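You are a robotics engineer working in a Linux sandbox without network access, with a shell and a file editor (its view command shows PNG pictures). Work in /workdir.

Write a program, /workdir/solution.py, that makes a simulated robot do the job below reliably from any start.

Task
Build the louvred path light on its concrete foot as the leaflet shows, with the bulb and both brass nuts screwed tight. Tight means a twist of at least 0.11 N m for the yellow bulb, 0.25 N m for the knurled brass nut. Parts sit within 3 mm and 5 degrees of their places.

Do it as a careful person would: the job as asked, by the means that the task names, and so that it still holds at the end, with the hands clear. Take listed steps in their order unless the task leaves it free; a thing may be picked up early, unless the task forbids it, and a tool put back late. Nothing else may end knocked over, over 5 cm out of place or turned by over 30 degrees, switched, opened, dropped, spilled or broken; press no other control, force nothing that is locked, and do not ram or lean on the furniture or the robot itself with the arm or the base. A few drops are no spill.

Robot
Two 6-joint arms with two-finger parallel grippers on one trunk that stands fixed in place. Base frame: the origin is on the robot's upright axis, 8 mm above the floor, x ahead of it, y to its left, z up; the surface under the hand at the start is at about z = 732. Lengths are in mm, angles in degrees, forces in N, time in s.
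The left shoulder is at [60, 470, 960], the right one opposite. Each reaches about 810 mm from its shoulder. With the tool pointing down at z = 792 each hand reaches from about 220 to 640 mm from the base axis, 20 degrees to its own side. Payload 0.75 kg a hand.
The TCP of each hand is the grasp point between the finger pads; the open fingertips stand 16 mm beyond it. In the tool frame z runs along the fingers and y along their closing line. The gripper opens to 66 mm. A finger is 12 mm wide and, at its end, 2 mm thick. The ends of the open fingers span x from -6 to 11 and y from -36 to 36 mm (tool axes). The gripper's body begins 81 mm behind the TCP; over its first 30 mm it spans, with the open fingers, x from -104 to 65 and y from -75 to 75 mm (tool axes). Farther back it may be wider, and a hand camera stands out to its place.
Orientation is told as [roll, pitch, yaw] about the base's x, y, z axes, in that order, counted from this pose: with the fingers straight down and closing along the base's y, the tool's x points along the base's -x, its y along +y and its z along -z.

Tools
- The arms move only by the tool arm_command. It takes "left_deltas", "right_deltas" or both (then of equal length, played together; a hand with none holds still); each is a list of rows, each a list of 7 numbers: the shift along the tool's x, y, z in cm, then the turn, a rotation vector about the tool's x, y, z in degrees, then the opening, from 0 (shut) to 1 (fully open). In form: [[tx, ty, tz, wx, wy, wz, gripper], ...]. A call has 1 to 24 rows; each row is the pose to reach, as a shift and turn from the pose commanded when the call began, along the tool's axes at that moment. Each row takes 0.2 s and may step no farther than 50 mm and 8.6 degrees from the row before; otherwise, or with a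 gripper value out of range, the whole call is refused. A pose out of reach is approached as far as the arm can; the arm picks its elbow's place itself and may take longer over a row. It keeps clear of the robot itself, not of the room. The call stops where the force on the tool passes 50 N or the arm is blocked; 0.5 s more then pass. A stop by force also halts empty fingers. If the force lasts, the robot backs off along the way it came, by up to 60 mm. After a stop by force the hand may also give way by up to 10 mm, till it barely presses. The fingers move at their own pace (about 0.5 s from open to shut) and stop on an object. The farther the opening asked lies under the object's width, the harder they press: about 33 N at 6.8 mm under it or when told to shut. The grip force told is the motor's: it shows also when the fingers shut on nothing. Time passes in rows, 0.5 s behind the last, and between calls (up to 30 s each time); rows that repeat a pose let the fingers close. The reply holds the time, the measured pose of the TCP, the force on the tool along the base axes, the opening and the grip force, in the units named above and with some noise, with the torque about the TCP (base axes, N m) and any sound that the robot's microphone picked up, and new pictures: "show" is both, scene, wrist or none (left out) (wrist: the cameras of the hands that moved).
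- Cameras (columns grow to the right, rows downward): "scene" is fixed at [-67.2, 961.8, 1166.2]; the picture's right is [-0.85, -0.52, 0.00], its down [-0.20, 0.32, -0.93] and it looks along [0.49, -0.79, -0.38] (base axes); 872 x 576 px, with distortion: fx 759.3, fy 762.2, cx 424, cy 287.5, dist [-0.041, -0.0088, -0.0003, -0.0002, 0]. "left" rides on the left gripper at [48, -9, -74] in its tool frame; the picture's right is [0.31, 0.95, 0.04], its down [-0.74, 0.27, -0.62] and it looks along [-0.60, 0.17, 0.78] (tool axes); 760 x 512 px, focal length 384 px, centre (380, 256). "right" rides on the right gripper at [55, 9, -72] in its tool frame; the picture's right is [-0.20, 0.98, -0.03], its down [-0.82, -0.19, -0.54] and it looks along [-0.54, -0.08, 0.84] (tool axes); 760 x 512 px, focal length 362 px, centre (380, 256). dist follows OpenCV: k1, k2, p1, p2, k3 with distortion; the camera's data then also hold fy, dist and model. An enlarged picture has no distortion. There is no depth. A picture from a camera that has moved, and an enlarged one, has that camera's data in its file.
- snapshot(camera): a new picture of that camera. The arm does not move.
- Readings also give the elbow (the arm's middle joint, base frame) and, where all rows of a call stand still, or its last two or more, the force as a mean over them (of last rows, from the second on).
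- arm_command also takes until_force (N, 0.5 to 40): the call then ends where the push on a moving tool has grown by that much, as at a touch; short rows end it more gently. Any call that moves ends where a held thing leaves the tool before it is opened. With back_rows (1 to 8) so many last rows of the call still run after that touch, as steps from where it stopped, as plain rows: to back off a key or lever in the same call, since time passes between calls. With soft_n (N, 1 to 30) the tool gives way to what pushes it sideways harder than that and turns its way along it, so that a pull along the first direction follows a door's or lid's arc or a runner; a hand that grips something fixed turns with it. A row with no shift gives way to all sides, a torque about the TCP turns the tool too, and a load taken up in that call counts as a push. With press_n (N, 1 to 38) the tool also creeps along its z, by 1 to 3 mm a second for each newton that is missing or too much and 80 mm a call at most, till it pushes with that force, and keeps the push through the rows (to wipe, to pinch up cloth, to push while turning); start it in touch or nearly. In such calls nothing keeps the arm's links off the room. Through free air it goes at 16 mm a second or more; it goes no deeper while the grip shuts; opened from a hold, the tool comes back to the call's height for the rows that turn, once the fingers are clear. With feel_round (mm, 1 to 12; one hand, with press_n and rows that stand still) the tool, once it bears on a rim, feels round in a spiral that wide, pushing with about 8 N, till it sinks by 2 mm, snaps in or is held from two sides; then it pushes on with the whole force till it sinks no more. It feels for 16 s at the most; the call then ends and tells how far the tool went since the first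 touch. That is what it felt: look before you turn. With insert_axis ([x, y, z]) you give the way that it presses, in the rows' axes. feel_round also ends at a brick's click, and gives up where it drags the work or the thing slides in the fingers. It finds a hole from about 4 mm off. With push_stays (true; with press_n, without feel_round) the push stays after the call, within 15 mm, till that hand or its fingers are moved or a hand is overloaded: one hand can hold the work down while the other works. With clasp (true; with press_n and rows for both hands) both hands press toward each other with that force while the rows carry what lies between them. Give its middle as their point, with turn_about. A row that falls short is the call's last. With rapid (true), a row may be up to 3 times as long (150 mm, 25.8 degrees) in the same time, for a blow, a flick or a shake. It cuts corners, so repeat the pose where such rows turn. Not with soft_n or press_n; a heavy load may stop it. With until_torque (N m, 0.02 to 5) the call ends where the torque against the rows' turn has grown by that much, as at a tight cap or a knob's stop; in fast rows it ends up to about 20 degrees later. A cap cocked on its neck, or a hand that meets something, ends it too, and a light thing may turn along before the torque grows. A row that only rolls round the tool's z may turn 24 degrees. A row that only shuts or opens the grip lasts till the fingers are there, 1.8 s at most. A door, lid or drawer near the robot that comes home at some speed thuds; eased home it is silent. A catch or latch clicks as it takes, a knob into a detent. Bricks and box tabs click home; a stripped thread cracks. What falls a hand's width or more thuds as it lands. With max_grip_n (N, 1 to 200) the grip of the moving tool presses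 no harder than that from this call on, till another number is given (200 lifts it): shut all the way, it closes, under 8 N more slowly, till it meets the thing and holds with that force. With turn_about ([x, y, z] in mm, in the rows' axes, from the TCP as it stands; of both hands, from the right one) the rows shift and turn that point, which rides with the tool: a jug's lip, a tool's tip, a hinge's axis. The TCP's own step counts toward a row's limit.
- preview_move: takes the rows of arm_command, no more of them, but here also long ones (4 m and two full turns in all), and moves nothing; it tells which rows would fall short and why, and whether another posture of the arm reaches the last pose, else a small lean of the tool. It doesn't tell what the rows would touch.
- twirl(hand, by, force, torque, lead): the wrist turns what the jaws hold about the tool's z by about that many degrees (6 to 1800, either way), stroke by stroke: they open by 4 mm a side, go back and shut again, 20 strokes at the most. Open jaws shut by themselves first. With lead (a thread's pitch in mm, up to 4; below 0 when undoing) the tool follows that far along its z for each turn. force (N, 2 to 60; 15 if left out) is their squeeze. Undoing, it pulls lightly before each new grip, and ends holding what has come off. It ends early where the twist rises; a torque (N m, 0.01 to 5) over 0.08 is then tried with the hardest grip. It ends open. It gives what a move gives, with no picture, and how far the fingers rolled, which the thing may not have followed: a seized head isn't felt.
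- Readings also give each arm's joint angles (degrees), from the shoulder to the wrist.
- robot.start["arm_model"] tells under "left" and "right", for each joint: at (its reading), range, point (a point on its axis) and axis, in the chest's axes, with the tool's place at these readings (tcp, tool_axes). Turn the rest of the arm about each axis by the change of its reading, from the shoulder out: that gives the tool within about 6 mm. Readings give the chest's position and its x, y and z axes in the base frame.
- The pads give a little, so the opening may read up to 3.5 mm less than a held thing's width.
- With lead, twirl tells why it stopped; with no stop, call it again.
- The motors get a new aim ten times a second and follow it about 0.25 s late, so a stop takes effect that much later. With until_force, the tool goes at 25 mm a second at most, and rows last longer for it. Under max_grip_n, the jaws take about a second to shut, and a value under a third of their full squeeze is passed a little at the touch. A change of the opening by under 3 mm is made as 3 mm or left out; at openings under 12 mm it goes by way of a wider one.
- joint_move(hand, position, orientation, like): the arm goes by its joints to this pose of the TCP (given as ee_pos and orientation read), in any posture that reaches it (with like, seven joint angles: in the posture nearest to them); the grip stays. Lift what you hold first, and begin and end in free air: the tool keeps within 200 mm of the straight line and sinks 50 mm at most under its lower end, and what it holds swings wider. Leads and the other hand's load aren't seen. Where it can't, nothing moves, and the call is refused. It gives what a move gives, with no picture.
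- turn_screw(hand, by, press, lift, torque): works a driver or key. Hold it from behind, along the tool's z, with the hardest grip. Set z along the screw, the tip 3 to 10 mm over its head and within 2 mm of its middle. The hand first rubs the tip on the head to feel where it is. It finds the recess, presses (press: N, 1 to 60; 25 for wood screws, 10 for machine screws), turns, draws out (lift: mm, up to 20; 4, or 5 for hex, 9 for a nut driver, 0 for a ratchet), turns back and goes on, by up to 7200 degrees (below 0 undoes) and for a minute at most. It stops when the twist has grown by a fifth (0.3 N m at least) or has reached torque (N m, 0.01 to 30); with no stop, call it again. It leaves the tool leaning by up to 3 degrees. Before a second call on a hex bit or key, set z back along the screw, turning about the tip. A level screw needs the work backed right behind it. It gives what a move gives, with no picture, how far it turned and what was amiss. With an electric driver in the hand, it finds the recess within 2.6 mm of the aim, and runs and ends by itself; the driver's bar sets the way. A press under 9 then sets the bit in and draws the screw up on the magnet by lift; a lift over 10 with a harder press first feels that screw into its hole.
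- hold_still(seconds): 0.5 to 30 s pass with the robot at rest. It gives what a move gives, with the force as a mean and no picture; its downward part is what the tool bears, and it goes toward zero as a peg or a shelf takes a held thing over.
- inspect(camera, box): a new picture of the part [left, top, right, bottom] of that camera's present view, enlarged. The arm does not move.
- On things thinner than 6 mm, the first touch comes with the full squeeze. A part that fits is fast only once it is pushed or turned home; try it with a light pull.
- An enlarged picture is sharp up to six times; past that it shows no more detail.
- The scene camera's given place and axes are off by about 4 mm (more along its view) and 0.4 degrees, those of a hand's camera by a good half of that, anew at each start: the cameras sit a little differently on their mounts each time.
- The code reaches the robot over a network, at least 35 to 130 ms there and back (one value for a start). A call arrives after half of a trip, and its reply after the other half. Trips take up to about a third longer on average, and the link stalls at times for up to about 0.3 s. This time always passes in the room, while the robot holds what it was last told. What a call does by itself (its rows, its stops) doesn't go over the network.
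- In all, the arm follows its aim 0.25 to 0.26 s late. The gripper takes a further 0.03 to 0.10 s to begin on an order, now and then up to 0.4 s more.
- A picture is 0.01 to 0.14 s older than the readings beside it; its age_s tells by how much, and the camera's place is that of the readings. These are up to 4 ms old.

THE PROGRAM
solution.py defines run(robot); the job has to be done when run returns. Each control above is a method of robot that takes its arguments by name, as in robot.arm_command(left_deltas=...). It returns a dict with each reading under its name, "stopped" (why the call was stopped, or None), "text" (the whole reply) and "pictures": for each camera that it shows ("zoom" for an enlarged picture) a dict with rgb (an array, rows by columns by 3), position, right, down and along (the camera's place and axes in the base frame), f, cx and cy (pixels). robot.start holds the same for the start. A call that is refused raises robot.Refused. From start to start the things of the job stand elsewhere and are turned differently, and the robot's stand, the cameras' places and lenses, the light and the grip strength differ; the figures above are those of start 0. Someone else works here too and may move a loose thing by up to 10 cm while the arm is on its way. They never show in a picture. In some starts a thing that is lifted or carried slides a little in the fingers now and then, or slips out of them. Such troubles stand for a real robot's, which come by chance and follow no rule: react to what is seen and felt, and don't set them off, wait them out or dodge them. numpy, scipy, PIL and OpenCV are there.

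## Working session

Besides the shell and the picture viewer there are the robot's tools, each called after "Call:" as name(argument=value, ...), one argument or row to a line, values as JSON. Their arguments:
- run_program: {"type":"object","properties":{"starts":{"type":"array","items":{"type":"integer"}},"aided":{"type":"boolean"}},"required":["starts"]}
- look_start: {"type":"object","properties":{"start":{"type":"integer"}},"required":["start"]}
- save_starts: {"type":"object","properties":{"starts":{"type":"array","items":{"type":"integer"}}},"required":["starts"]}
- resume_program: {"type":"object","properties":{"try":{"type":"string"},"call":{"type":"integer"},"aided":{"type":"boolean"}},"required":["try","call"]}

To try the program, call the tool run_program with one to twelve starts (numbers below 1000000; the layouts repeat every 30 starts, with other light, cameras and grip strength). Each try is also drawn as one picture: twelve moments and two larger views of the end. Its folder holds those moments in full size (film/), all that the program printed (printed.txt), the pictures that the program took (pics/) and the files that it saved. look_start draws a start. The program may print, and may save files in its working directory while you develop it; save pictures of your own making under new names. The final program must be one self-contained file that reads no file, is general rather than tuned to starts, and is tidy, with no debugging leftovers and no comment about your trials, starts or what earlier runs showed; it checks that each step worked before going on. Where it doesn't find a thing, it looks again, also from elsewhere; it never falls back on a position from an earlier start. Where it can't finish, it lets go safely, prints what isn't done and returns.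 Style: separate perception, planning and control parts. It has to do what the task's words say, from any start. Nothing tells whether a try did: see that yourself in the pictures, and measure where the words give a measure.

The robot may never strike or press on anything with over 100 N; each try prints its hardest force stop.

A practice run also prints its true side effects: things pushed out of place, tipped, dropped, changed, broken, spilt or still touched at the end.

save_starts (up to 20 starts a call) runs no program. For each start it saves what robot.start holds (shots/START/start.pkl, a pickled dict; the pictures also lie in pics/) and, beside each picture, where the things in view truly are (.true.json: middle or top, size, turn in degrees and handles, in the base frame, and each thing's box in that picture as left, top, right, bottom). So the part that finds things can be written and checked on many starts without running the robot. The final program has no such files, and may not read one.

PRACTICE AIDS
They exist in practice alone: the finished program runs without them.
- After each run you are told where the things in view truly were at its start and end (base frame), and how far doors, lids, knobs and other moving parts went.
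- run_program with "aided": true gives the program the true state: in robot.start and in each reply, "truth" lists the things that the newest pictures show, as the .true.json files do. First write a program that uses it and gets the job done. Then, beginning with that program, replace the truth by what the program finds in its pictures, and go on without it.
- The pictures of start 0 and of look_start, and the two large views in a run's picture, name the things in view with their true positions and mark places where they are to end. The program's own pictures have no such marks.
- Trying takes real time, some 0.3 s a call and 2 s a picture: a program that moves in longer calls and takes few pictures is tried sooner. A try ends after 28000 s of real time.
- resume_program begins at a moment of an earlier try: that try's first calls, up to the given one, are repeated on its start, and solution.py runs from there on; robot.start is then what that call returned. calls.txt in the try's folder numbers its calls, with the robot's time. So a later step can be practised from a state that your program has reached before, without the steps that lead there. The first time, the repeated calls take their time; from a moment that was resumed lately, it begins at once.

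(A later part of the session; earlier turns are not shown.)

Call:
run_program(
  starts=[2,4,12,13,14,15,16,17,18,19],
)

```text
start 2: the program did not end by itself; ended at 39 s after 18 calls; force stops 0; side effects: none; picture: runs/050_start2/film.png
truly, at the start (base frame, mm): concrete lamp foot middle [502.0, 60.0, 820.0], turned -102.0 degrees; tinted lamp jar middle [640.0, 126.0, 794.0], turned -70.0 degrees; white spacer tube middle [402.0, -204.0, 765.0], turned -14.0 degrees; white spacer tube middle [351.0, -116.0, 765.0], turned -111.0 degrees; green louvre ring middle [435.0, 358.0, 759.0], turned 67.0 degrees; white spacer tube middle [626.0, 26.0, 765.0], turned 39.0 degrees; white spacer tube middle [427.0, -51.0, 765.0], turned 12.0 degrees; green louvre ring middle [645.0, 325.0, 759.0], turned -160.0 degrees; white spacer tube middle [366.0, -46.0, 765.0], turned 7.0 degrees; white spacer tube middle [522.0, -291.0, 746.0], turned 173.0 degrees; black lamp hood middle [595.0, -155.0, 773.0], turned -151.0 degrees; yellow bulb middle [486.0, 189.0, 768.0], turned 12.0 degrees; knurled brass nut middle [347.0, 59.0, 747.0], turned 18.0 degrees; knurled brass nut middle [429.0, -184.0, 758.0], turned 158.0 degrees; path light board middle [509.0, 75.0, 751.0], turned -96.0 degrees
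truly, at the end (base frame, mm): concrete lamp foot middle [502.0, 60.0, 820.0], turned -102.0 degrees; tinted lamp jar middle [640.0, 126.0, 794.0], turned -70.0 degrees; white spacer tube middle [402.0, -204.0, 765.0], turned -14.0 degrees; white spacer tube middle [351.0, -116.0, 765.0], turned -111.0 degrees; green louvre ring middle [435.0, 358.0, 759.0], turned 67.0 degrees; white spacer tube middle [626.0, 26.0, 765.0], turned 39.0 degrees; white spacer tube middle [427.0, -51.0, 765.0], turned 12.0 degrees; green louvre ring middle [645.0, 325.0, 759.0], turned -160.0 degrees; white spacer tube middle [366.0, -46.0, 765.0], turned 7.0 degrees; white spacer tube middle [522.0, -291.0, 746.0], turned 173.0 degrees; black lamp hood middle [595.0, -155.0, 773.0], turned -151.0 degrees; yellow bulb middle [486.0, 189.0, 768.0], turned 12.0 degrees; knurled brass nut middle [347.0, 59.0, 747.0], turned 18.0 degrees; knurled brass nut middle [429.0, -184.0, 758.0], turned 158.0 degrees; path light board middle [509.0, 75.0, 751.0], turned -96.0 degrees; path light leaflet middle [874.0, 108.0, 872.0], turned -99.0 degrees

start 4: the program did not end by itself; ended at 39 s after 18 calls; force stops 0; side effects: none; picture: runs/050_start4/film.png
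truly, at the start (base frame, mm): concrete lamp foot middle [415.0, 195.0, 816.0], turned -91.0 degrees; tinted lamp jar middle [246.0, 323.0, 789.0], turned -116.0 degrees; white spacer tube middle [309.0, -115.0, 747.0], turned -136.0 degrees; white spacer tube middle [235.0, 199.0, 747.0], turned -164.0 degrees; green louvre ring middle [242.0, 489.0, 753.0], turned -148.0 degrees; white spacer tube middle [439.0, -159.0, 747.0], turned -52.0 degrees; white spacer tube middle [306.0, 18.0, 759.0], turned 7.0 degrees; green louvre ring middle [492.0, 487.0, 753.0], turned -50.0 degrees; white spacer tube middle [370.0, -133.0, 759.0], turned -71.0 degrees; white spacer tube middle [267.0, 30.0, 740.0], turned -68.0 degrees; black lamp hood middle [510.0, 74.0, 768.0], turned 123.0 degrees; yellow bulb middle [622.0, 391.0, 748.0], turned -122.0 degrees; knurled brass nut middle [508.0, -95.0, 752.0], turned 87.0 degrees; knurled brass nut middle [419.0, -99.0, 752.0], turned -51.0 degrees; path light board middle [402.0, 200.0, 745.0], turned -77.0 degrees; path light leaflet middle [774.0, 320.0, 865.0], turned -72.0 degrees
truly, at the end (base frame, mm): concrete lamp foot middle [415.0, 195.0, 816.0], turned -91.0 degrees; tinted lamp jar middle [246.0, 323.0, 789.0], turned -116.0 degrees; white spacer tube middle [309.0, -115.0, 747.0], turned -136.0 degrees; white spacer tube middle [235.0, 199.0, 747.0], turned -164.0 degrees; green louvre ring middle [242.0, 489.0, 753.0], turned -148.0 degrees; white spacer tube middle [439.0, -159.0, 747.0], turned -52.0 degrees; white spacer tube middle [306.0, 18.0, 759.0], turned 7.0 degrees; green louvre ring middle [492.0, 487.0, 753.0], turned -50.0 degrees; white spacer tube middle [370.0, -133.0, 759.0], turned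 -71.0 degrees; white spacer tube middle [267.0, 30.0, 740.0], turned -68.0 degrees; black lamp hood middle [510.0, 74.0, 768.0], turned 123.0 degrees; yellow bulb middle [622.0, 391.0, 748.0], turned -122.0 degrees; knurled brass nut middle [508.0, -95.0, 752.0], turned 87.0 degrees; knurled brass nut middle [419.0, -99.0, 752.0], turned -51.0 degrees; path light board middle [402.0, 200.0, 745.0], turned -77.0 degrees; path light leaflet middle [774.0, 320.0, 865.0], turned -72.0 degrees

start 12: the program ran to its end; ended at 73 s after 20 calls; force stops 0; side effects: none; picture: runs/050_start12/film.png
truly, at the start (base frame, mm): concrete lamp foot middle [599.0, 106.0, 817.0], turned 78.0 degrees; tinted lamp jar middle [476.0, 231.0, 793.0], turned 97.0 degrees; white spacer tube middle [272.0, -97.0, 753.0], turned -17.0 degrees; white spacer tube middle [369.0, 297.0, 764.0], turned 13.0 degrees; green louvre ring middle [326.0, 466.0, 759.0], turned -97.0 degrees; white spacer tube middle [418.0, -42.0, 764.0], turned -93.0 degrees; white spacer tube middle [444.0, 124.0, 764.0], turned -81.0 degrees; green louvre ring middle [547.0, 387.0, 759.0], turned 18.0 degrees; white spacer tube middle [500.0, 143.0, 764.0], turned -36.0 degrees; white spacer tube middle [270.0, -18.0, 753.0], turned 144.0 degrees; black lamp hood middle [512.0, -84.0, 773.0], turned 103.0 degrees; yellow bulb middle [300.0, 183.0, 767.0], turned 100.0 degrees; knurled brass nut middle [315.0, 129.0, 758.0], turned -17.0 degrees; knurled brass nut middle [384.0, -74.0, 758.0], turned -41.0 degrees; path light board middle [436.0, 181.0, 751.0], turned -88.0 degrees
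truly, at the end (base frame, mm): concrete lamp foot middle [599.0, 106.0, 817.0], turned 78.0 degrees; tinted lamp jar middle [476.0, 231.0, 793.0], turned 97.0 degrees; white spacer tube middle [272.0, -97.0, 753.0], turned -17.0 degrees; white spacer tube middle [369.0, 297.0, 764.0], turned 13.0 degrees; green louvre ring middle [326.0, 466.0, 759.0], turned -97.0 degrees; white spacer tube middle [418.0, -42.0, 764.0], turned -93.0 degrees; white spacer tube middle [444.0, 124.0, 764.0], turned -81.0 degrees; green louvre ring middle [547.0, 387.0, 759.0], turned 18.0 degrees; white spacer tube middle [270.0, -18.0, 753.0], turned 144.0 degrees; black lamp hood middle [512.0, -84.0, 773.0], turned 103.0 degrees; yellow bulb middle [300.0, 183.0, 767.0], turned 100.0 degrees; knurled brass nut middle [315.0, 129.0, 758.0], turned -17.0 degrees; knurled brass nut middle [384.0, -74.0, 758.0], turned -41.0 degrees; black lamp holder middle [533.0, 667.0, 767.0], turned -94.0 degrees; amber bulb middle [612.0, 662.0, 770.0], turned -94.0 degrees; black lamp holder middle [537.0, 735.0, 767.0], turned -94.0 degrees
Stopped because Can't pickle <class '<run_path>.Job'>: import of module '<run_path>' failed. Not done: bulb, jar, tube, tube, ring, tube, tube, ring, tube, tube, hood, nut, nut.

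start 13: the program ran to its end; ended at 73 s after 20 calls; force stops 0; side effects: none; picture: runs/050_start13/film.png
truly, at the start (base frame, mm): concrete lamp foot middle [472.0, 186.0, 820.0], turned -70.0 degrees; tinted lamp jar middle [684.0, 176.0, 766.0], turned 90.0 degrees; white spacer tube middle [482.0, -119.0, 764.0], turned 0.0 degrees; white spacer tube middle [341.0, -28.0, 764.0], turned -98.0 degrees; green louvre ring middle [364.0, 421.0, 758.0], turned 77.0 degrees; white spacer tube middle [293.0, 200.0, 764.0], turned -74.0 degrees; white spacer tube middle [597.0, 269.0, 745.0], turned 92.0 degrees; green louvre ring middle [571.0, 471.0, 758.0], turned 78.0 degrees; white spacer tube middle [548.0, 330.0, 764.0], turned -145.0 degrees; white spacer tube middle [305.0, 1.0, 764.0], turned -81.0 degrees; black lamp hood middle [522.0, -4.0, 772.0], turned -76.0 degrees; yellow bulb middle [354.0, 73.0, 767.0], turned 179.0 degrees; knurled brass nut middle [316.0, -161.0, 748.0], turned 176.0 degrees; knurled brass nut middle [386.0, -70.0, 757.0], turned -11.0 degrees; path light board middle [435.0, 203.0, 750.0], turned -88.0 degrees
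truly, at the end (base frame, mm): concrete lamp foot middle [472.0, 186.0, 820.0], turned -70.0 degrees; tinted lamp jar middle [684.0, 176.0, 766.0], turned 90.0 degrees; white spacer tube middle [482.0, -119.0, 764.0], turned 0.0 degrees; white spacer tube middle [341.0, -28.0, 764.0], turned -98.0 degrees; green louvre ring middle [364.0, 421.0, 758.0], turned 77.0 degrees; white spacer tube middle [293.0, 200.0, 764.0], turned -74.0 degrees; white spacer tube middle [597.0, 269.0, 745.0], turned 92.0 degrees; green louvre ring middle [571.0, 471.0, 758.0], turned 78.0 degrees; white spacer tube middle [548.0, 330.0, 764.0], turned -145.0 degrees; white spacer tube middle [305.0, 1.0, 764.0], turned -81.0 degrees; black lamp hood middle [522.0, -4.0, 772.0], turned -76.0 degrees; yellow bulb middle [354.0, 73.0, 767.0], turned 179.0 degrees; knurled brass nut middle [316.0, -161.0, 748.0], turned 176.0 degrees; knurled brass nut middle [386.0, -70.0, 757.0], turned -11.0 degrees; black lamp holder middle [513.0, 693.0, 767.0], turned -63.0 degrees; path light board middle [435.0, 203.0, 750.0], turned -88.0 degrees
Stopped because Can't pickle <class '<run_path>.Job'>: import of module '<run_path>' failed. Not done: bulb, jar, tube, tube, ring, tube, tube, ring, tube, tube, hood, nut, nut.

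start 14: the program ran to its end; ended at 74 s after 20 calls; force stops 0; side effects: none; picture: runs/050_start14/film.png
truly, at the start (base frame, mm): concrete lamp foot middle [459.0, 124.0, 823.0], turned -82.0 degrees; tinted lamp jar middle [595.0, 188.0, 798.0], turned 71.0 degrees; white spacer tube middle [611.0, 140.0, 758.0], turned 6.0 degrees; green louvre ring middle [382.0, 368.0, 763.0], turned -134.0 degrees; white spacer tube middle [358.0, -100.0, 769.0], turned -140.0 degrees; white spacer tube middle [553.0, 59.0, 769.0], turned -81.0 degrees; green louvre ring middle [601.0, 368.0, 763.0], turned -108.0 degrees; white spacer tube middle [271.0, -212.0, 758.0], turned 48.0 degrees; white spacer tube middle [332.0, -3.0, 769.0], turned 27.0 degrees; black lamp hood middle [516.0, -143.0, 777.0], turned -1.0 degrees; yellow bulb middle [393.0, 276.0, 772.0], turned 16.0 degrees; knurled brass nut middle [443.0, -2.0, 762.0], turned -27.0 degrees; knurled brass nut middle [373.0, -139.0, 762.0], turned 147.0 degrees; path light board middle [448.0, 121.0, 755.0], turned -98.0 degrees
truly, at the end (base frame, mm): concrete lamp foot middle [459.0, 124.0, 823.0], turned -82.0 degrees; tinted lamp jar middle [595.0, 188.0, 798.0], turned 71.0 degrees; white spacer tube middle [611.0, 140.0, 758.0], turned 6.0 degrees; green louvre ring middle [382.0, 368.0, 763.0], turned -134.0 degrees; white spacer tube middle [358.0, -100.0, 769.0], turned -140.0 degrees; white spacer tube middle [553.0, 59.0, 769.0], turned -81.0 degrees; green louvre ring middle [601.0, 368.0, 763.0], turned -108.0 degrees; white spacer tube middle [271.0, -212.0, 758.0], turned 48.0 degrees; white spacer tube middle [332.0, -3.0, 769.0], turned 27.0 degrees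; black lamp hood middle [516.0, -143.0, 777.0], turned -1.0 degrees; yellow bulb middle [393.0, 276.0, 772.0], turned 16.0 degrees; knurled brass nut middle [443.0, -2.0, 762.0], turned -27.0 degrees; knurled brass nut middle [373.0, -139.0, 762.0], turned 147.0 degrees; black lamp holder middle [644.0, 605.0, 772.0], turned -91.0 degrees; black lamp holder middle [645.0, 672.0, 772.0], turned -91.0 degrees; amber bulb middle [723.0, 604.0, 774.0], turned -91.0 degrees
Stopped because Can't pickle <class '<run_path>.Job'>: import of module '<run_path>' failed. Not done: bulb, jar, tube, tube, ring, tube, tube, ring, tube, tube, hood, nut, nut.

start 15: the program ran to its end; ended at 75 s after 20 calls; force stops 0; side effects: none; picture: runs/050_start15/film.png
truly, at the start (base frame, mm): concrete lamp foot middle [438.0, -48.0, 823.0], turned -85.0 degrees; tinted lamp jar middle [547.0, 118.0, 797.0], turned -138.0 degrees; white spacer tube middle [285.0, -303.0, 768.0], turned -104.0 degrees; white spacer tube middle [427.0, -338.0, 768.0], turned 128.0 degrees; green louvre ring middle [373.0, 246.0, 763.0], turned 125.0 degrees; white spacer tube middle [288.0, -102.0, 768.0], turned -49.0 degrees; white spacer tube middle [335.0, -228.0, 768.0], turned -37.0 degrees; green louvre ring middle [586.0, 274.0, 761.0], turned 131.0 degrees; white spacer tube middle [543.0, -100.0, 768.0], turned 143.0 degrees; white spacer tube middle [234.0, -306.0, 768.0], turned 106.0 degrees; black lamp hood middle [458.0, -247.0, 777.0], turned -37.0 degrees; yellow bulb middle [463.0, 60.0, 771.0], turned 141.0 degrees; knurled brass nut middle [290.0, -193.0, 762.0], turned -92.0 degrees; knurled brass nut middle [325.0, -293.0, 762.0], turned 147.0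 degrees; black lamp holder middle [610.0, 526.0, 771.0], turned -133.0 degrees; black lamp holder middle [656.0, 575.0, 771.0], turned -133.0 degrees
truly, at the end (base frame, mm): concrete lamp foot middle [438.0, -48.0, 823.0], turned -85.0 degrees; tinted lamp jar middle [547.0, 118.0, 797.0], turned -138.0 degrees; white spacer tube middle [285.0, -303.0, 768.0], turned -104.0 degrees; white spacer tube middle [427.0, -338.0, 768.0], turned 128.0 degrees; green louvre ring middle [373.0, 246.0, 763.0], turned 125.0 degrees; white spacer tube middle [288.0, -102.0, 768.0], turned -49.0 degrees; white spacer tube middle [335.0, -228.0, 768.0], turned -37.0 degrees; green louvre ring middle [586.0, 274.0, 761.0], turned 131.0 degrees; white spacer tube middle [543.0, -100.0, 768.0], turned 143.0 degrees; white spacer tube middle [234.0, -306.0, 768.0], turned 106.0 degrees; black lamp hood middle [458.0, -247.0, 777.0], turned -37.0 degrees; yellow bulb middle [463.0, 60.0, 771.0], turned 141.0 degrees; knurled brass nut middle [290.0, -193.0, 762.0], turned -92.0 degrees; knurled brass nut middle [325.0, -293.0, 762.0], turned 147.0 degrees; black lamp holder middle [610.0, 526.0, 771.0], turned -133.0 degrees; amber bulb middle [668.0, 472.0, 774.0], turned -133.0 degrees
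Stopped because Can't pickle <class '<run_path>.Job'>: import of module '<run_path>' failed. Not done: bulb, jar, tube, tube, ring, tube, tube, ring, tube, tube, hood, nut, nut.

start 16: the program ran to its end; ended at 75 s after 20 calls; force stops 0; side effects: none; picture: runs/050_start16/film.png
truly, at the start (base frame, mm): concrete lamp foot middle [532.0, 203.0, 826.0], turned -89.0 degrees; tinted lamp jar middle [643.0, 254.0, 801.0], turned -60.0 degrees; white spacer tube middle [662.0, -77.0, 771.0], turned -123.0 degrees; white spacer tube middle [631.0, 179.0, 771.0], turned -175.0 degrees; green louvre ring middle [386.0, 445.0, 766.0], turned 29.0 degrees; white spacer tube middle [432.0, -84.0, 771.0], turned -30.0 degrees; white spacer tube middle [412.0, -32.0, 771.0], turned 4.0 degrees; green louvre ring middle [602.0, 427.0, 766.0], turned 85.0 degrees; white spacer tube middle [384.0, 137.0, 771.0], turned -8.0 degrees; white spacer tube middle [452.0, -118.0, 771.0], turned 109.0 degrees; black lamp hood middle [589.0, 29.0, 780.0], turned 95.0 degrees; yellow bulb middle [390.0, 89.0, 774.0], turned -85.0 degrees; knurled brass nut middle [547.0, -176.0, 754.0], turned 26.0 degrees; knurled brass nut middle [539.0, -79.0, 765.0], turned 74.0 degrees; path light board middle [517.0, 179.0, 758.0], turned -81.0 degrees
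truly, at the end (base frame, mm): concrete lamp foot middle [532.0, 203.0, 826.0], turned -89.0 degrees; tinted lamp jar middle [643.0, 254.0, 801.0], turned -60.0 degrees; white spacer tube middle [662.0, -77.0, 771.0], turned -123.0 degrees; white spacer tube middle [631.0, 179.0, 771.0], turned -175.0 degrees; green louvre ring middle [386.0, 445.0, 766.0], turned 29.0 degrees; white spacer tube middle [432.0, -84.0, 771.0], turned -30.0 degrees; white spacer tube middle [412.0, -32.0, 771.0], turned 4.0 degrees; green louvre ring middle [602.0, 427.0, 766.0], turned 85.0 degrees; white spacer tube middle [384.0, 137.0, 771.0], turned -8.0 degrees; white spacer tube middle [452.0, -118.0, 771.0], turned 109.0 degrees; black lamp hood middle [589.0, 29.0, 780.0], turned 95.0 degrees; yellow bulb middle [390.0, 89.0, 774.0], turned -85.0 degrees; knurled brass nut middle [547.0, -176.0, 754.0], turned 26.0 degrees; knurled brass nut middle [539.0, -79.0, 765.0], turned 74.0 degrees; black lamp holder middle [586.0, 688.0, 774.0], turned -98.0 degrees; amber bulb middle [665.0, 677.0, 777.0], turned -98.0 degrees
Stopped because Can't pickle <class '<run_path>.Job'>: import of module '<run_path>' failed. Not done: bulb, jar, tube, tube, ring, tube, tube, ring, tube, tube, hood, nut, nut.

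start 17: the program ran to its end; ended at 74 s after 20 calls; force stops 0; side effects: none; picture: runs/050_start17/film.png
truly, at the start (base frame, mm): concrete lamp foot middle [510.0, 232.0, 813.0], turned -171.0 degrees; tinted lamp jar middle [369.0, 99.0, 787.0], turned -115.0 degrees; white spacer tube middle [275.0, 295.0, 747.0], turned -50.0 degrees; white spacer tube middle [374.0, -6.0, 758.0], turned 45.0 degrees; green louvre ring middle [295.0, 441.0, 752.0], turned -19.0 degrees; white spacer tube middle [435.0, 131.0, 758.0], turned -164.0 degrees; white spacer tube middle [592.0, 327.0, 747.0], turned 69.0 degrees; green louvre ring middle [528.0, 513.0, 752.0], turned 23.0 degrees; white spacer tube middle [319.0, -58.0, 740.0], turned -73.0 degrees; white spacer tube middle [371.0, -101.0, 758.0], turned 48.0 degrees; black lamp hood middle [569.0, 81.0, 767.0], turned 175.0 degrees; yellow bulb middle [332.0, 328.0, 771.0], turned -3.0 degrees; knurled brass nut middle [481.0, -71.0, 752.0], turned -151.0 degrees; knurled brass nut middle [452.0, -21.0, 752.0], turned 169.0 degrees; path light board middle [445.0, 241.0, 744.0], turned -81.0 degrees
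truly, at the end (base frame, mm): concrete lamp foot middle [510.0, 232.0, 813.0], turned -171.0 degrees; tinted lamp jar middle [369.0, 99.0, 787.0], turned -115.0 degrees; white spacer tube middle [374.0, -6.0, 758.0], turned 45.0 degrees; white spacer tube middle [435.0, 131.0, 758.0], turned -164.0 degrees; white spacer tube middle [592.0, 327.0, 747.0], turned 69.0 degrees; green louvre ring middle [528.0, 513.0, 752.0], turned 23.0 degrees; white spacer tube middle [371.0, -101.0, 758.0], turned 48.0 degrees; black lamp hood middle [569.0, 81.0, 767.0], turned 175.0 degrees; knurled brass nut middle [481.0, -71.0, 752.0], turned -151.0 degrees; knurled brass nut middle [452.0, -21.0, 752.0], turned 169.0 degrees; path light board middle [445.0, 241.0, 744.0], turned -81.0 degrees
Stopped because Can't pickle <class '<run_path>.Job'>: import of module '<run_path>' failed. Not done: bulb, jar, tube, tube, ring, tube, tube, ring, tube, tube, hood, nut, nut.

start 18: the program ran to its end; ended at 74 s after 20 calls; force stops 0; side effects: none; picture: runs/050_start18/film.png
truly, at the start (base frame, mm): concrete lamp foot middle [488.0, 31.0, 815.0], turned -69.0 degrees; tinted lamp jar middle [355.0, 57.0, 788.0], turned 66.0 degrees; white spacer tube middle [560.0, -102.0, 758.0], turned -142.0 degrees; white spacer tube middle [309.0, -158.0, 747.0], turned 53.0 degrees; green louvre ring middle [378.0, 294.0, 753.0], turned 147.0 degrees; white spacer tube middle [607.0, -79.0, 758.0], turned -83.0 degrees; white spacer tube middle [572.0, 103.0, 758.0], turned -79.0 degrees; green louvre ring middle [552.0, 207.0, 753.0], turned 64.0 degrees; white spacer tube middle [587.0, -4.0, 758.0], turned -147.0 degrees; white spacer tube middle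 [364.0, -113.0, 758.0], turned 22.0 degrees; black lamp hood middle [567.0, -234.0, 767.0], turned -26.0 degrees; yellow bulb middle [323.0, 153.0, 762.0], turned 162.0 degrees; knurled brass nut middle [486.0, -63.0, 752.0], turned 152.0 degrees; knurled brass nut middle [427.0, -268.0, 752.0], turned -18.0 degrees; path light board middle [461.0, 42.0, 744.0], turned -86.0 degrees
truly, at the end (base frame, mm): concrete lamp foot middle [488.0, 31.0, 815.0], turned -69.0 degrees; tinted lamp jar middle [355.0, 57.0, 788.0], turned 66.0 degrees; white spacer tube middle [560.0, -102.0, 758.0], turned -142.0 degrees; white spacer tube middle [309.0, -158.0, 747.0], turned 53.0 degrees; green louvre ring middle [378.0, 294.0, 753.0], turned 147.0 degrees; white spacer tube middle [607.0, -79.0, 758.0], turned -83.0 degrees; white spacer tube middle [572.0, 103.0, 758.0], turned -79.0 degrees; green louvre ring middle [552.0, 207.0, 753.0], turned 64.0 degrees; white spacer tube middle [587.0, -4.0, 758.0], turned -147.0 degrees; white spacer tube middle [364.0, -113.0, 758.0], turned 22.0 degrees; black lamp hood middle [567.0, -234.0, 767.0], turned -26.0 degrees; yellow bulb middle [323.0, 153.0, 762.0], turned 162.0 degrees; knurled brass nut middle [486.0, -63.0, 752.0], turned 152.0 degrees; knurled brass nut middle [427.0, -268.0, 752.0], turned -18.0 degrees; black lamp holder middle [533.0, 585.0, 761.0], turned -32.0 degrees; black lamp holder middle [592.0, 548.0, 761.0], turned -32.0 degrees
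Stopped because Can't pickle <class '<run_path>.Job'>: import of module '<run_path>' failed. Not done: bulb, jar, tube, tube, ring, tube, tube, ring, tube, tube, hood, nut, nut.

start 19: the program ran to its end; ended at 74 s after 20 calls; force stops 0; side effects: none; picture: runs/050_start19/film.png
truly, at the start (base frame, mm): concrete lamp foot middle [640.0, 231.0, 831.0], turned 21.0 degrees; tinted lamp jar middle [395.0, 92.0, 804.0], turned 86.0 degrees; white spacer tube middle [437.0, -106.0, 775.0], turned -133.0 degrees; white spacer tube middle [477.0, 17.0, 775.0], turned 136.0 degrees; green louvre ring middle [328.0, 513.0, 769.0], turned -126.0 degrees; white spacer tube middle [409.0, 43.0, 775.0], turned -125.0 degrees; white spacer tube middle [315.0, 341.0, 775.0], turned 114.0 degrees; green louvre ring middle [565.0, 555.0, 765.0], turned -8.0 degrees; white spacer tube middle [416.0, 10.0, 775.0], turned -145.0 degrees; white spacer tube middle [536.0, 129.0, 775.0], turned 45.0 degrees; black lamp hood middle [631.0, 50.0, 783.0], turned 91.0 degrees; yellow bulb middle [519.0, 320.0, 778.0], turned 119.0 degrees; knurled brass nut middle [494.0, -145.0, 756.0], turned -127.0 degrees; knurled brass nut middle [531.0, -60.0, 768.0], turned -170.0 degrees; path light board middle [495.0, 219.0, 761.0], turned -75.0 degrees
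truly, at the end (base frame, mm): concrete lamp foot middle [640.0, 231.0, 831.0], turned 21.0 degrees; tinted lamp jar middle [395.0, 92.0, 804.0], turned 86.0 degrees; white spacer tube middle [437.0, -106.0, 775.0], turned -133.0 degrees; white spacer tube middle [477.0, 17.0, 775.0], turned 136.0 degrees; green louvre ring middle [328.0, 513.0, 769.0], turned -126.0 degrees; white spacer tube middle [409.0, 43.0, 775.0], turned -125.0 degrees; white spacer tube middle [315.0, 341.0, 775.0], turned 114.0 degrees; green louvre ring middle [565.0, 555.0, 765.0], turned -8.0 degrees; white spacer tube middle [416.0, 10.0, 775.0], turned -145.0 degrees; white spacer tube middle [536.0, 129.0, 775.0], turned 45.0 degrees; black lamp hood middle [631.0, 50.0, 783.0], turned 91.0 degrees; yellow bulb middle [519.0, 320.0, 778.0], turned 119.0 degrees; knurled brass nut middle [494.0, -145.0, 756.0], turned -127.0 degrees; knurled brass nut middle [531.0, -60.0, 768.0], turned -170.0 degrees; amber bulb middle [535.0, 709.0, 780.0], turned -110.0 degrees; black lamp holder middle [458.0, 737.0, 778.0], turned -110.0 degrees
Stopped because Can't pickle <class '<run_path>.Job'>: import of module '<run_path>' failed. Not done: bulb, jar, tube, tube, ring, tube, tube, ring, tube, tube, hood, nut, nut.
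```

```bash
cd /workdir; cat runs/050_start2/printed.txt runs/050_start4/printed.txt; ls runs/050_start2; dmesg 2>/dev/null | tail -5; cat /sys/fs/cgroup/memory.events /sys/fs/cgroup/memory.max /sys/fs/cgroup/memory.peak 2>/dev/null; free -m; for s in 12 13 14 15 16 17 18 19; do echo == $s; grep found runs/050_start$s/log.txt | tail -n +4 | sed 's/^18 found//; s/\.0\b//g; s/ [a-z]*(/ (/2g' | tr '\n' ' ' | sed 's/:0\./:/g'; echo; done; df -h /workdir | tail -1
```

```text
calls.txt
film
film.png
log.pkl
pics
printed.txt
solution.py
               total        used        free      shared  buff/cache   available
Mem:            3984         349        3634          13         222        3634
Swap:              0           0           0
== 12
 hood[511. -85. 773.]1:58 hood[545. 386. 772.]1:36  ring[545. 386. 758.]1:69 ring[323. 466. 758.]1:68 ring[594. 108. 772.]1:27  foot[598. 106. 817.]1:60 foot[521. 665. 814.]1:14  bulb[299. 181. 767.]-0:62 bulb[610. 662. 770.]1:56  jar[475. 230. 793.]1:57 jar[530. 683. 765.]0:27  nut[313. 128. 758.]-1:78 nut[383. -75. 758.]-1:76 nut[537. 129. 760.]-0.1:24  tube[367. 296. 764.]-1:83 tube[417. -43. 765.]-1:82 tube[268. -20. 753.]-1:81 tube[443. 123. 764.]-1:79 tube[271. -99. 753.]1:76 tube[499. 142. 765.]-1:75 tube[302. 216. 753.]0.4:46 
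== 13
 hood[521.  -7. 773.]1:63 hood[365. 419. 772.]1:37  ring[364. 419. 758.]1:74 ring[572. 469. 758.]1:73 ring[521.  -7. 758.]1:40  foot[471. 184. 820.]1:63 foot[504. 685. 819.]1:15  bulb[354.  71. 767.]-0:70 bulb[380. -80. 778.]-0.9:12  jar[684. 174. 766.]-0:57 jar[562. 698. 763.]0:25  nut[385. -72. 757.]1:77 nut[ 316. -162.  748.]-0:59 nut[545. 164. 760.]-0.1:27  tube[ 481. -121.  764.]-1:83 tube[548. 327. 764.]1:80 tube[341. -30. 764.]-1:80 tube[305.  -1. 764.]1:79 tube[293. 198. 764.]1:65 tube[597. 266. 745.]0:55 tube[597. 266. 745.]0:55 
== 14
 hood[ 517. -141.  777.]1:62 hood[382. 370. 777.]1:36  ring[601. 372. 763.]1:68 ring[381. 370. 763.]1:66 ring[463. 127. 774.]1:36  foot[459. 127. 822.]1:59 foot[378. 374. 808.]1:13  bulb[392. 278. 772.]-0:66 bulb[392. 278. 772.]-0:65  jar[595. 191. 797.]1:53 jar[693. 611. 771.]-0:27  nut[444.   0. 762.]1:76 nut[ 374. -138.  762.]1:67 nut[411. 155. 766.]-0.1:23  tube[332.  -1. 769.]1:79 tube[359. -98. 769.]-1:78 tube[553.  61. 769.]1:74 tube[ 272. -210.  758.]-1:71 tube[612. 144. 757.]-1:60 tube[270.  -5. 751.]-0:57 tube[318. 123. 752.]-0.1:40 
== 15
 hood[ 460. -252.  776.]1:57 hood[591. 272. 775.]1:39  ring[377. 242. 762.]1:68 ring[590. 270. 761.]1:65 ring[441. -50. 777.]1:42  foot[441. -52. 822.]1:60 foot[ 457. -252.  818.]1:10  bulb[466.  56. 771.]-0:57 bulb[510. 270. 767.]-1:08  jar[550. 115. 797.]1:56 jar[214.   7. 766.]-0.1:22  nut[ 292. -197.  761.]1:63 nut[ 327. -297.  761.]-1:50 nut[518. 270. 753.]0.6:27  tube[ 429. -342.  768.]-1:78 tube[ 545. -104.  768.]-1:75 tube[ 291. -106.  768.]-1:74 tube[ 338. -232.  768.]-1:69 tube[ 287. -306.  768.]-1:63 tube[ 235. -310.  767.]1:53 tube[313.   5. 751.]-0:42 
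== 16
 hood[590.  31. 781.]1:60 hood[385. 446. 781.]1:37  ring[385. 445. 767.]1:72 ring[601. 428. 767.]1:72 ring[590.  31. 767.]1:42  foot[532. 204. 827.]1:63 foot[381. 444. 820.]1:11  bulb[391.  90. 776.]-0:70 bulb[662. 678. 778.]1:52  jar[643. 256. 802.]1:48 jar[577. 673. 789.]-1:25  nut[ 548. -175.  755.]1:79 nut[540. -77. 766.]-1:73 nut[405.  83. 768.]0.1:19  tube[433. -83. 773.]-1:83 tube[ 453. -117.  773.]1:81 tube[663. -75. 773.]-1:80 tube[413. -30. 773.]-1:80 tube[663. -75. 773.]1:80 tube[631. 181. 773.]-1:77 tube[384. 138. 773.]1:66 
== 17
 hood[571.  85. 768.]1:59 hood[295. 443. 765.]1:33  ring[296. 444. 753.]1:73 ring[528. 516. 753.]1:69 ring[513. 232. 766.]1:31  foot[512. 235. 814.]1:81 foot[295. 443. 806.]1:13  bulb[330. 327. 774.]0.9:70 bulb[333. 313. 765.]-0.1:18  jar[371. 101. 788.]1:57 jar[510. 151. 772.]-0:16  nut[484. -68. 753.]1:75 nut[455. -18. 752.]1:73 nut[591. 206. 746.]0.4:34  tube[374. -98. 759.]1:82 tube[376.  -3. 759.]-1:79 tube[436. 134. 759.]-1:78 tube[276. 297. 748.]-1:77 tube[593. 331. 748.]-1:70 tube[322. -55. 741.]-0:67 tube[318. 229. 742.]0:42 
== 18
 hood[ 560. -234.  766.]1:59 hood[544. 207. 766.]1:35  ring[370. 294. 752.]1:71 ring[544. 207. 752.]1:71 ring[482.  35. 765.]1:37  foot[480.  31. 814.]1:64 foot[374. 309. 808.]1:13  bulb[315. 153. 761.]-0.1:69 bulb[315. 153. 761.]-0.1:69  jar[347.  57. 788.]1:52 jar[554. 541. 757.]0:21  nut[478. -63. 751.]1:75 nut[ 420. -268.  751.]-1:62 nut[316.  79. 742.]-0.2:37  tube[565. 103. 758.]-1:82 tube[ 553. -102.  758.]1:78 tube[ 356. -113.  758.]-1:78 tube[580.  -4. 758.]1:77 tube[600. -79. 758.]1:74 tube[ 302. -158.  746.]-1:73 tube[317.  76. 738.]-0:34 
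== 19
 hood[631.  45. 783.]1:52 hood[571. 553. 779.]1:36  ring[331. 511. 769.]1:68 ring[569. 552. 765.]1:67 ring[486. 655. 769.]1:28  foot[642. 226. 831.]1:68 foot[329. 510. 824.]1:11  bulb[522. 317. 778.]-0:68 bulb[541. 710. 780.]1:28  jar[396.  90. 804.]1:50 jar[796. 401. 776.]-0.1:27  nut[ 492. -149.  757.]1:80 nut[530. -64. 768.]-1:71 nut[541. 323. 772.]0.1:20  tube[537. 125. 775.]1:76 tube[ 436. -109.  775.]1:76 tube[317. 339. 775.]-1:76 tube[477.  13. 775.]1:76 tube[416.   7. 775.]-1:74 tube[408.  40. 775.]-1:70 tube[358. 222. 762.]0.5:35 
/dev/vda        252G  9.9G   72G  13% /
```

```bash
cd /workdir && cat src/b_calibration.py; cat dev/data.py
```

```text
# =====================================================================================
# Perception: pictures and self-calibration
# =====================================================================================


def told_camera(picture):
    axes = np.column_stack([picture["right"], picture["down"], picture["along"]]).astype(float)
    return make_pose(nearest_rotation(axes), picture["position"])


class View:
    """One picture of a hand's camera, with the arm's readings at that moment."""

    def __init__(self, picture, model, opening):
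        self.rgb = np.ascontiguousarray(picture["rgb"], np.uint8)
        self.levels = [cv2.GaussianBlur(self.rgb, (0, 0), 0.5)]
        for _ in range(3):
            self.levels.append(cv2.pyrDown(self.levels[-1]))
        self.edge_fields = {}
        self.told_focal = float(picture["f"])
        self.centre = np.array([picture["cx"], picture["cy"]], float) - 0.5
        self.model, self.opening = model, opening
        self.readings = solve_joints(model.hand, told_camera(picture) @ inverse(model.bracket))
        self.refresh()
        self.mask_fingers()

    def refresh(self):
        self.pose = self.model.camera(self.readings)
        self.tool = self.pose @ inverse(self.model.mount())
        self.eye = self.pose[:3, 3]
        self.focal = self.told_focal * (1 + self.model.errors[-1])

    def project(self, points):
        local = (points - self.eye) @ self.pose[:3, :3]
        return self.centre + self.focal * local[..., :2] / np.maximum(local[..., 2:], 1e-3)

    def slope(self, points):
        """How the points' pixels move, per mm along the base's axes."""
        return np.stack([self.project(points + 0.01 * d) - self.project(points) for d in np.eye(3)], -1) / 0.01

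    def rays(self, pixels):
        flat = (pixels - self.centre) / self.focal
        return unit(flat @ self.pose[:3, :2].T + self.pose[:3, 2])

    def shows(self, pixels):
        """Which pixels lie in the picture and not on the fingers."""
        rows, cols = self.clear.shape
        u, v = np.moveaxis(np.rint(np.clip(pixels, -9, 9999)).astype(int), -1, 0)
        inside = (u >= 2) & (u < cols - 2) & (v >= 2) & (v < rows - 2)
        return inside & self.clear[np.clip(v, 0, rows - 1), np.clip(u, 0, cols - 1)]

    def colours(self, pixels, level=0):
        flat = (pixels / 2 ** level).astype(np.float32).reshape(len(pixels), -1, 2)
        values = cv2.remap(self.levels[level], flat, None, cv2.INTER_LINEAR, borderMode=cv2.BORDER_REPLICATE)
        return values.reshape(pixels.shape[:-1] + (3,)).astype(np.float32)

    def edge_field(self, level):
        """The edges as complex numbers: the size tells how clear one is, the angle is twice its direction."""
        if level not in self.edge_fields:
            image = np.sqrt(self.levels[level].astype(np.float32) + 5)
            slopes = cv2.Sobel(image, -1, 1, 0) + 1j * cv2.Sobel(image, -1, 0, 1)
            edges = (slopes ** 2).sum(2) / ((np.abs(slopes) ** 2).sum(2) + 2.5 ** 2)
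            self.edge_fields[level] = (edges * self.clear[::2 ** level, ::2 ** level]).astype(np.complex64)
        return self.edge_fields[level]

    def mask_fingers(self):
        self.clear = np.ones(self.rgb.shape[:2], bool)
        self.leave_out(*(apply(self.tool, (piece + [0, self.opening / 2, 0]) * [1, side, 1])
                         for side, piece in itertools.product((-1, 1), FINGER_PIECES)))

    def leave_out(self, *bodies):
        """Disregards what some convex bodies cover; each is given by points."""
        mask = np.ones(self.rgb.shape[:2], np.uint8)
        for points in bodies:
            cv2.fillConvexPoly(mask, cv2.convexHull(np.clip(self.project(points), -3e4, 3e4).astype(np.int32)), 0)
        self.clear &= cv2.erode(mask, None, iterations=int(self.focal / 130)) > 0


def find_features(view):
    sift = cv2.SIFT_create(2500, contrastThreshold=0.012, edgeThreshold=10, enable_precise_upscale=True)
    mask = cv2.erode(view.clear.astype(np.uint8), np.ones((25, 25), np.uint8))
    points, marks = sift.detectAndCompute(cv2.cvtColor(view.rgb, cv2.COLOR_RGB2GRAY), mask)
    if marks is None or len(marks) < 2:
        return np.zeros((2, 2)), np.zeros((2, 128), np.float32)
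    return np.array([p.pt for p in points]), np.sqrt(marks / np.maximum(marks.sum(1, keepdims=True), 1))


def match_features(view_a, features_a, view_b, features_b, slack):
    """Pairs of like features whose rays meet within the slack (radians)."""
    base = view_b.eye - view_a.eye
    planes = unit(np.cross(view_a.rays(features_a[0]), base)).astype(np.float32)
    likeness = features_a[1] @ features_b[1].T
    likeness[np.abs(planes @ view_b.rays(features_b[0]).T.astype(np.float32)) > slack] = 0
    index = np.arange(len(likeness))
    best, back = likeness.argmax(1), likeness.argmax(0)
    first = likeness[index, best]
    likeness[index, best] = 0
    good = (back[best] == index) & (first > 0.9) & (1 - first < 0.6 * (1 - likeness.max(1)))
    return np.column_stack([index, best])[good]


def link_tracks(views, features, slack):
    """Rows of (view, point, u, v) for features that several views share."""
    groups = {}
    for i, j in itertools.combinations(range(len(views)), 2):
        for a, b in match_features(views[i], features[i], views[j], features[j], slack):
            keys = [(i, *np.round(features[i][0][a], 2)), (j, *np.round(features[j][0][b], 2))]
            one, other = (groups.setdefault(key, {key[0]: key}) for key in keys)
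            if one is not other and not one.keys() & other.keys():
                one.update(other)
                groups.update((key, one) for key in other.values())
    tracks = {id(group): group for group in groups.values() if len(group) >= 2}
    return np.array([(key[0], n, key[1], key[2]) for n, track in enumerate(tracks.values())
                     for key in track.values()])


def triangulate(views, tracks, slack):
    """Keeps the tracks whose rays meet well; returns them with their points."""
    cam, point = tracks[:, 0].astype(int), tracks[:, 1].astype(int)
    eyes = np.array([view.eye for view in views])[cam]
    rays = np.zeros_like(eyes)
    for i, view in enumerate(views):
        rays[cam == i] = view.rays(tracks[cam == i, 2:])
    across = np.eye(3) - rays[:, :, None] * rays[:, None]
    count = np.bincount(point)
    lhs, rhs = np.tile(1e-9 * np.eye(3), (len(count), 1, 1)), np.zeros((len(count), 3, 1))
    np.add.at(lhs, point, across)
    np.add.at(rhs, point, across @ eyes[:, :, None])
    points = np.linalg.solve(lhs, rhs)[..., 0]
    astray = np.bincount(point, np.radians(angle_between(points[point] - eyes, rays)) > slack)
    keep = (astray == 0) & (np.linalg.eigvalsh(lhs)[:, 0] > 0.012)
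    keep &= (points[:, 2] > -100) & (points[:, 2] < 1030)
    tracks = tracks[keep[point]]
    tracks[:, 1] = (np.cumsum(keep) - 1)[tracks[:, 1].astype(int)]
    return tracks, points[keep]


@dataclass
class Bundle:
    """Sightings of points: rows of (view, point, u, v), each with a 2 x 2 weight."""
    tracks: np.ndarray
    weights: np.ndarray
    points: np.ndarray
    level: bool = False  # the points share one height


def normal_equations(views, bundle, scale):
    """Least-squares system for the arms' errors and a common height, with the points eliminated."""
    size = len(ArmModel.SPREAD)
    cam, point = bundle.tracks[:, 0].astype(int), bundle.tracks[:, 1].astype(int)
    by_error, by_point = np.zeros((len(cam), 2, 2 * size + 2)), np.zeros((len(cam), 2, 3))
    for i, view in enumerate(views):
        rows, model = cam == i, view.model
        seen = bundle.points[point[rows]]
        pixels, slope = view.project(seen), view.slope(seen)
        moves = [apply(view.pose @ inverse(model.camera(view.readings, model.errors + 1e-3 * d)), seen) - seen
                 for d in np.eye(size)]
        block = slope @ np.stack(moves, -1) / 1e-3
        block[..., -1] = pixels - view.centre
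        first = size * HANDS.index(model.hand)
        by_point[rows], by_error[rows, :, first:first + size] = slope, block
        by_error[rows, :, -1] = pixels - bundle.tracks[rows, 2:]
    if bundle.level:
        by_error[..., -2], by_point[..., 2] = by_point[..., 2], 0
    a, b = bundle.weights @ by_error, bundle.weights @ by_point
    miss = norm(a[..., -1])
    trust = (1 / (1 + (miss / scale) ** 2))[:, None, None]
    a, b = a * trust, b * trust
    own = np.tile(1e-5 * np.eye(3), (len(bundle.points), 1, 1))
    mixed = np.zeros((len(bundle.points), 3, a.shape[-1]))
    np.add.at(own, point, b.transpose(0, 2, 1) @ b)
    np.add.at(mixed, point, b.transpose(0, 2, 1) @ a)
    follow = np.linalg.solve(own, mixed)
    return np.tensordot(a, a, ((0, 1), (0, 1))) - np.tensordot(mixed, follow, ((0, 1), (0, 1))), follow, miss


def adjust_bundles(models, views, bundles, scale):
    """One step of fitting the arms' errors and the points; returns the first bundle's misses."""
    systems = [normal_equations(views, bundle, scale) for bundle in bundles]
    total = sum(system[0] for system in systems)
    prior = np.r_[np.tile(ArmModel.SPREAD, 2), 50] ** -2.0
    surprise = np.concatenate([models[hand].errors - models[hand].expected for hand in HANDS] + [[0]])
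    step = -np.linalg.solve(total[:-1, :-1] + np.diag(prior), total[:-1, -1] + prior * surprise)
    for bundle, (_, follow, _) in zip(bundles, systems):
        bundle.points += UP * step[-1] * bundle.level - np.clip(follow @ np.r_[step, 1], -100, 100)
    for hand, change in zip(HANDS, np.split(step[:-1], 2)):
        models[hand].errors += change
    for view in views:
        view.refresh()
    return systems[0][2]


class Chart:
    """A level grid over the table; its rows run along the base's x."""

    CORNER = np.array([170.0, -440.0])
    EXTENT = np.array([624, 1152])

    def __init__(self, step):
        self.step = step
        self.shape = tuple(int(n) for n in self.EXTENT // step)

    def points(self, height):
        cells = np.moveaxis(np.indices(self.shape), 0, -1)
        return np.dstack([self.place(cells), np.broadcast_to(height, self.shape)])

    def place(self, cells):
        return self.CORNER + self.step * np.asarray(cells)

    def read(self, layer, points):
        cells = np.rint((np.asarray(points)[..., :2] - self.CORNER) / self.step).astype(int)
        return layer[np.clip(cells[..., 0], 0, self.shape[0] - 1), np.clip(cells[..., 1], 0, self.shape[1] - 1)]

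    def warp(self, view, image, height):
        """An image of the view as it falls on the chart at that height; zero where it is not seen."""
        lens = np.array([[view.focal, 0, view.centre[0]], [0, view.focal, view.centre[1]], [0, 0, 1]])
        sheet = np.column_stack([[0, self.step, 0], [self.step, 0, 0], np.r_[self.CORNER, height] - view.eye])
        homography = lens @ view.pose[:3, :3].T @ sheet
        flat = cv2.warpPerspective(image, homography, self.shape[::-1],
                                   flags=cv2.INTER_LINEAR | cv2.WARP_INVERSE_MAP)
        rows, cols = np.ogrid[:self.shape[0], :self.shape[1]]
        across = (sheet[0, 1] * rows + sheet[0, 2]) ** 2 + (sheet[1, 0] * cols + sheet[1, 2]) ** 2
        depth = homography[2, 0] * cols + homography[2, 1] * rows + homography[2, 2]
        flat[(depth < 1) | (across > (1.6 * sheet[2, 2]) ** 2)] = 0
        return flat


def blur(image, sigma):
    return cv2.GaussianBlur(image, (0, 0), sigma)


def grain_layers(views, chart, height):
    """Each view's fine light and dark pattern on the chart; zero where it is not seen."""
    layers = []
    for view in views:
        light = np.log(cv2.cvtColor(view.rgb, cv2.COLOR_RGB2GRAY).astype(np.float32) + 10) * view.clear
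        flat = chart.warp(view, light, height)
        whole = cv2.erode((flat > 1).astype(np.uint8), None, iterations=int(8 / chart.step))
        layers.append((blur(flat, 1.2 / chart.step) - blur(flat, 3.0 / chart.step)) * whole)
    return np.array(layers)


def rough_board_height(views):
    """The height at which the views agree best about the wood's grain."""
    def likeness(height):
        layers = np.clip(grain_layers(views, Chart(2), height), -0.02, 0.02)
        return (layers.sum(0) ** 2).sum() / (layers ** 2).sum()
    return max(np.arange(724.0, 786.0, 3.0), key=likeness)


def board_bundle(views, height, cell=24):
    """Sightings of patches of the board's surface, each weighted by what its pattern can tell."""
    chart = Chart(1)
    layers = grain_layers(views, chart, height)
    mean = layers.sum(0) / np.maximum((layers != 0).sum(0), 1)
    for _ in range(2):
        trust = np.array([(layer != 0) / (blur((layer - mean) ** 2, 4) + 2e-5) for layer in layers])
        mean = (layers * trust).sum(0) / np.maximum(trust.sum(0), 1)

    def patches(image):
        return image.reshape(-1, cell, chart.shape[1] // cell, cell).swapaxes(1, 2).reshape(-1, cell * cell)

    pattern = patches(mean)
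    slopes = np.stack([patches(g) for g in np.gradient(mean)], 1).astype(float)
    structure = slopes @ slopes.transpose(0, 2, 1) + 1e-9 * np.eye(2)
    strength, directions = np.linalg.eigh(structure)
    points = chart.points(height)[::cell, ::cell].reshape(-1, 3) + np.r_[cell - 1, cell - 1, 0] / 2
    tracks, weights = [], []
    for i, (view, layer) in enumerate(zip(views, layers)):
        seen = patches(layer)
        rows = np.flatnonzero(((seen != 0).mean(1) > 0.98) & ((unit(seen) * unit(pattern)).sum(1) > 0.8))
        rest = unit(seen[rows]) * norm(pattern[rows])[:, None] - pattern[rows]
        offset = -np.linalg.solve(structure[rows], slopes[rows] @ rest[..., None])[..., 0]
        spread = np.sqrt(60 * rest.var(1)[:, None] / strength[rows] + 0.15 ** 2)
        found = points[rows] + np.pad(offset, ((0, 0), (0, 1)))
        tracks.append(np.column_stack([np.full(len(rows), i), rows, view.project(found)]))
        weights.append(directions[rows].transpose(0, 2, 1) / spread[..., None]
                       @ np.linalg.inv(view.slope(found)[..., :2]))
    return Bundle(np.vstack(tracks), np.vstack(weights), points, level=True)


def locate_camera(model, views):
    """Finds how a camera sits on its bracket from where it sees the fingers' straight edges."""
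    prior = np.array([2, 2, 4, 0.1, 0.1, 0.2]) ** -2.0
    for reach in (7, 7, 5, 3, 2, 1, 0.6):
        lhs, rhs = np.diag(prior), -prior * model.errors[10:16]
        for view, side, edge in itertools.product(views, (-1, 1), FINGER_EDGES):
            ends = apply(view.tool, (edge + [0, view.opening / 2, 0]) * [1, side, 1])
            points = np.linspace(*ends, 20)
            across = unit(np.cross(ends[1] - ends[0], points - view.eye))
            offset, clarity, _ = find_edges(view, points, across, reach)
            slopes = -np.hstack([m @ view.pose[:3, :3] for m in (across, np.radians(np.cross(points - view.eye, across)))])
            inside = (np.abs(view.project(points) - view.centre) < view.centre - 10).all(1)
            weighted = slopes.T * clarity * inside / (reach ** 2 + 9 * offset ** 2)
            lhs, rhs = lhs + weighted @ slopes, rhs + weighted @ offset
        model.errors[10:16] += np.linalg.solve(lhs, rhs)
        for view in views:
            view.refresh()
    model.expected = model.errors.copy()
    for view in views:
        view.mask_fingers()


def calibrate(models, views):
    """Finds the arms' errors from the survey; returns the board's height and points of the room."""
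    for model in models.values():
        locate_camera(model, [view for view in views if view.model is model])
    features = [find_features(view) for view in views]
    for slack, scales in ((0.2, np.geomspace(90, 4, 14)), (0.03, np.geomspace(12, 2, 6)), (0.006, (3, 2, 2))):
        tracks, points = triangulate(views, link_tracks(views, features, slack), slack)
        room = Bundle(tracks, np.tile(1.5 * np.eye(2), (len(tracks), 1, 1)), points)
        for scale in scales:
            adjust_bundles(models, views, [room], scale)
    height = rough_board_height(views)
    for scale in (6, 4, 3, 2, 2, 2):
        board = board_bundle(views, height)
        for _ in range(2):
            miss = adjust_bundles(models, views, [room, board], scale)
        height = board.points[0, 2]
    return height, room.points[np.bincount(room.tracks[:, 1].astype(int), miss < 1.5) >= 3]
import pickle, json, glob, time, os, sys
import sol
from sol import *
np.set_printoptions(precision=2,suppress=True,linewidth=170)
def load(run):
    st,log=pickle.load(open(f'/workdir/runs/{run}/log.pkl','rb'))
    models={}
    for h in HANDS:
        B=np.mean([inverse(forward(h,read_joints(e['r'],h)))@told_camera(e['pic']) for e in log if e['h']==h],0); B[:3,:3]=nearest_rotation(B[:3,:3])
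        models[h]=ArmModel(h,B)
    views=[View(e['pic'],models[e['h']],e['r'][e['h']+'_width']) for e in log]
    T={}
    for r in [st]+[e['r'] for e in log]:
        for t in r.get('truth',[]):
            if 'size' in t: T[(t['name'],tuple(t['centre']))]=t
    return models,views,list(T.values()),st
def loadcal(run):
    models,views,T,st=load(run)
    E,P=pickle.load(open(f'/workdir/runs/{run}/cal.pkl','rb'))
    for h in HANDS: models[h].errors=E[h]
    for v in views: v.refresh(); v.mask_fingers()
    return models,views,T,P
def save(name,im): cv2.imwrite('/workdir/dev/'+name,np.clip(im,0,255).astype(np.uint8)[...,::-1] if im.ndim==3 else np.clip(im,0,255).astype(np.uint8))
def grid(ims,cols,sc=1):
    ims=[cv2.resize(i,None,fx=sc,fy=sc,interpolation=cv2.INTER_AREA) for i in ims]
    while len(ims)%cols: ims.append(ims[0]*0)
    return np.vstack([np.hstack(ims[i:i+cols]) for i in range(0,len(ims),cols)])

def draw(v,parts,others=(),crop=None,size=380,gamma=0.75,dots=True):
    """crop round the first part, contour in red"""
    p=crop or parts[0]; c=v.project(p.centre); l=apply(inverse(v.pose),p.centre); r=1.1*v.focal*p.size*norm(l)/l[2]**2; k=size/2/r
    A=np.array([[k,0,size/2-k*c[0]],[0,k,size/2-k*c[1]]]); im=cv2.warpAffine((255*(v.rgb/255.)**gamma).astype(np.uint8),A,(size,size),flags=cv2.INTER_CUBIC)
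    for q in parts if dots else ():
        for u in v.project(visible_contour(q,v,[o for o in others if o is not q])[0])*k+A[:,2]:
            u=u.round().astype(int)
            if 0<=u[0]<size and 0<=u[1]<size: im[u[1],u[0]]=(255,0,0); im[u[1],u[0]-1]=(255,0,0)
    return im
def orbit():
    V=pickle.load(open('/workdir/runs/009_start0/views.pkl','rb')); out=[]
    for v,f in zip(V,sorted(glob.glob('/workdir/runs/009_start0/pics/*zoom.json'))):
        j=json.load(open(f)); j['rgb']=v[3].rgb; out.append((v[0],View(j,v[3].model,66)))
    return out
def loadparts(run):
    S={s.name:s for s in (FOOT,JAR,RING,HOOD,TUBE,NUT,BULB)}
    return [Part(S[n],p,s) for n,p,s in pickle.load(open(f'/workdir/runs/{run}/parts.pkl','rb'))]
RUNS=['008_start0']+[f'007_start{s}' for s in (2,3,4,6,7,12,13,15,19)]
def light(run):
    E,P=pickle.load(open(f'/workdir/runs/{run}/cal.pkl','rb')); bench,br=pickle.load(open(f'/workdir/runs/{run}/bench.pkl','rb'))
    M={h:ArmModel(h,br[h]) for h in HANDS}
    for h in HANDS: M[h].errors=E[h]
    return M,bench,loadparts(run)
def surveyed(run,call,log):
    """a try's state with the views of one of its surveys"""
    job=load_state(run,call); _,L=pickle.load(open(glob.glob(f'/workdir/runs/{run}*/log{log}.pkl')[0],'rb'))
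    return job,[View(e['pic'],job.models[e['h']],e['r'][e['h']+'_width']) for e in L]
```

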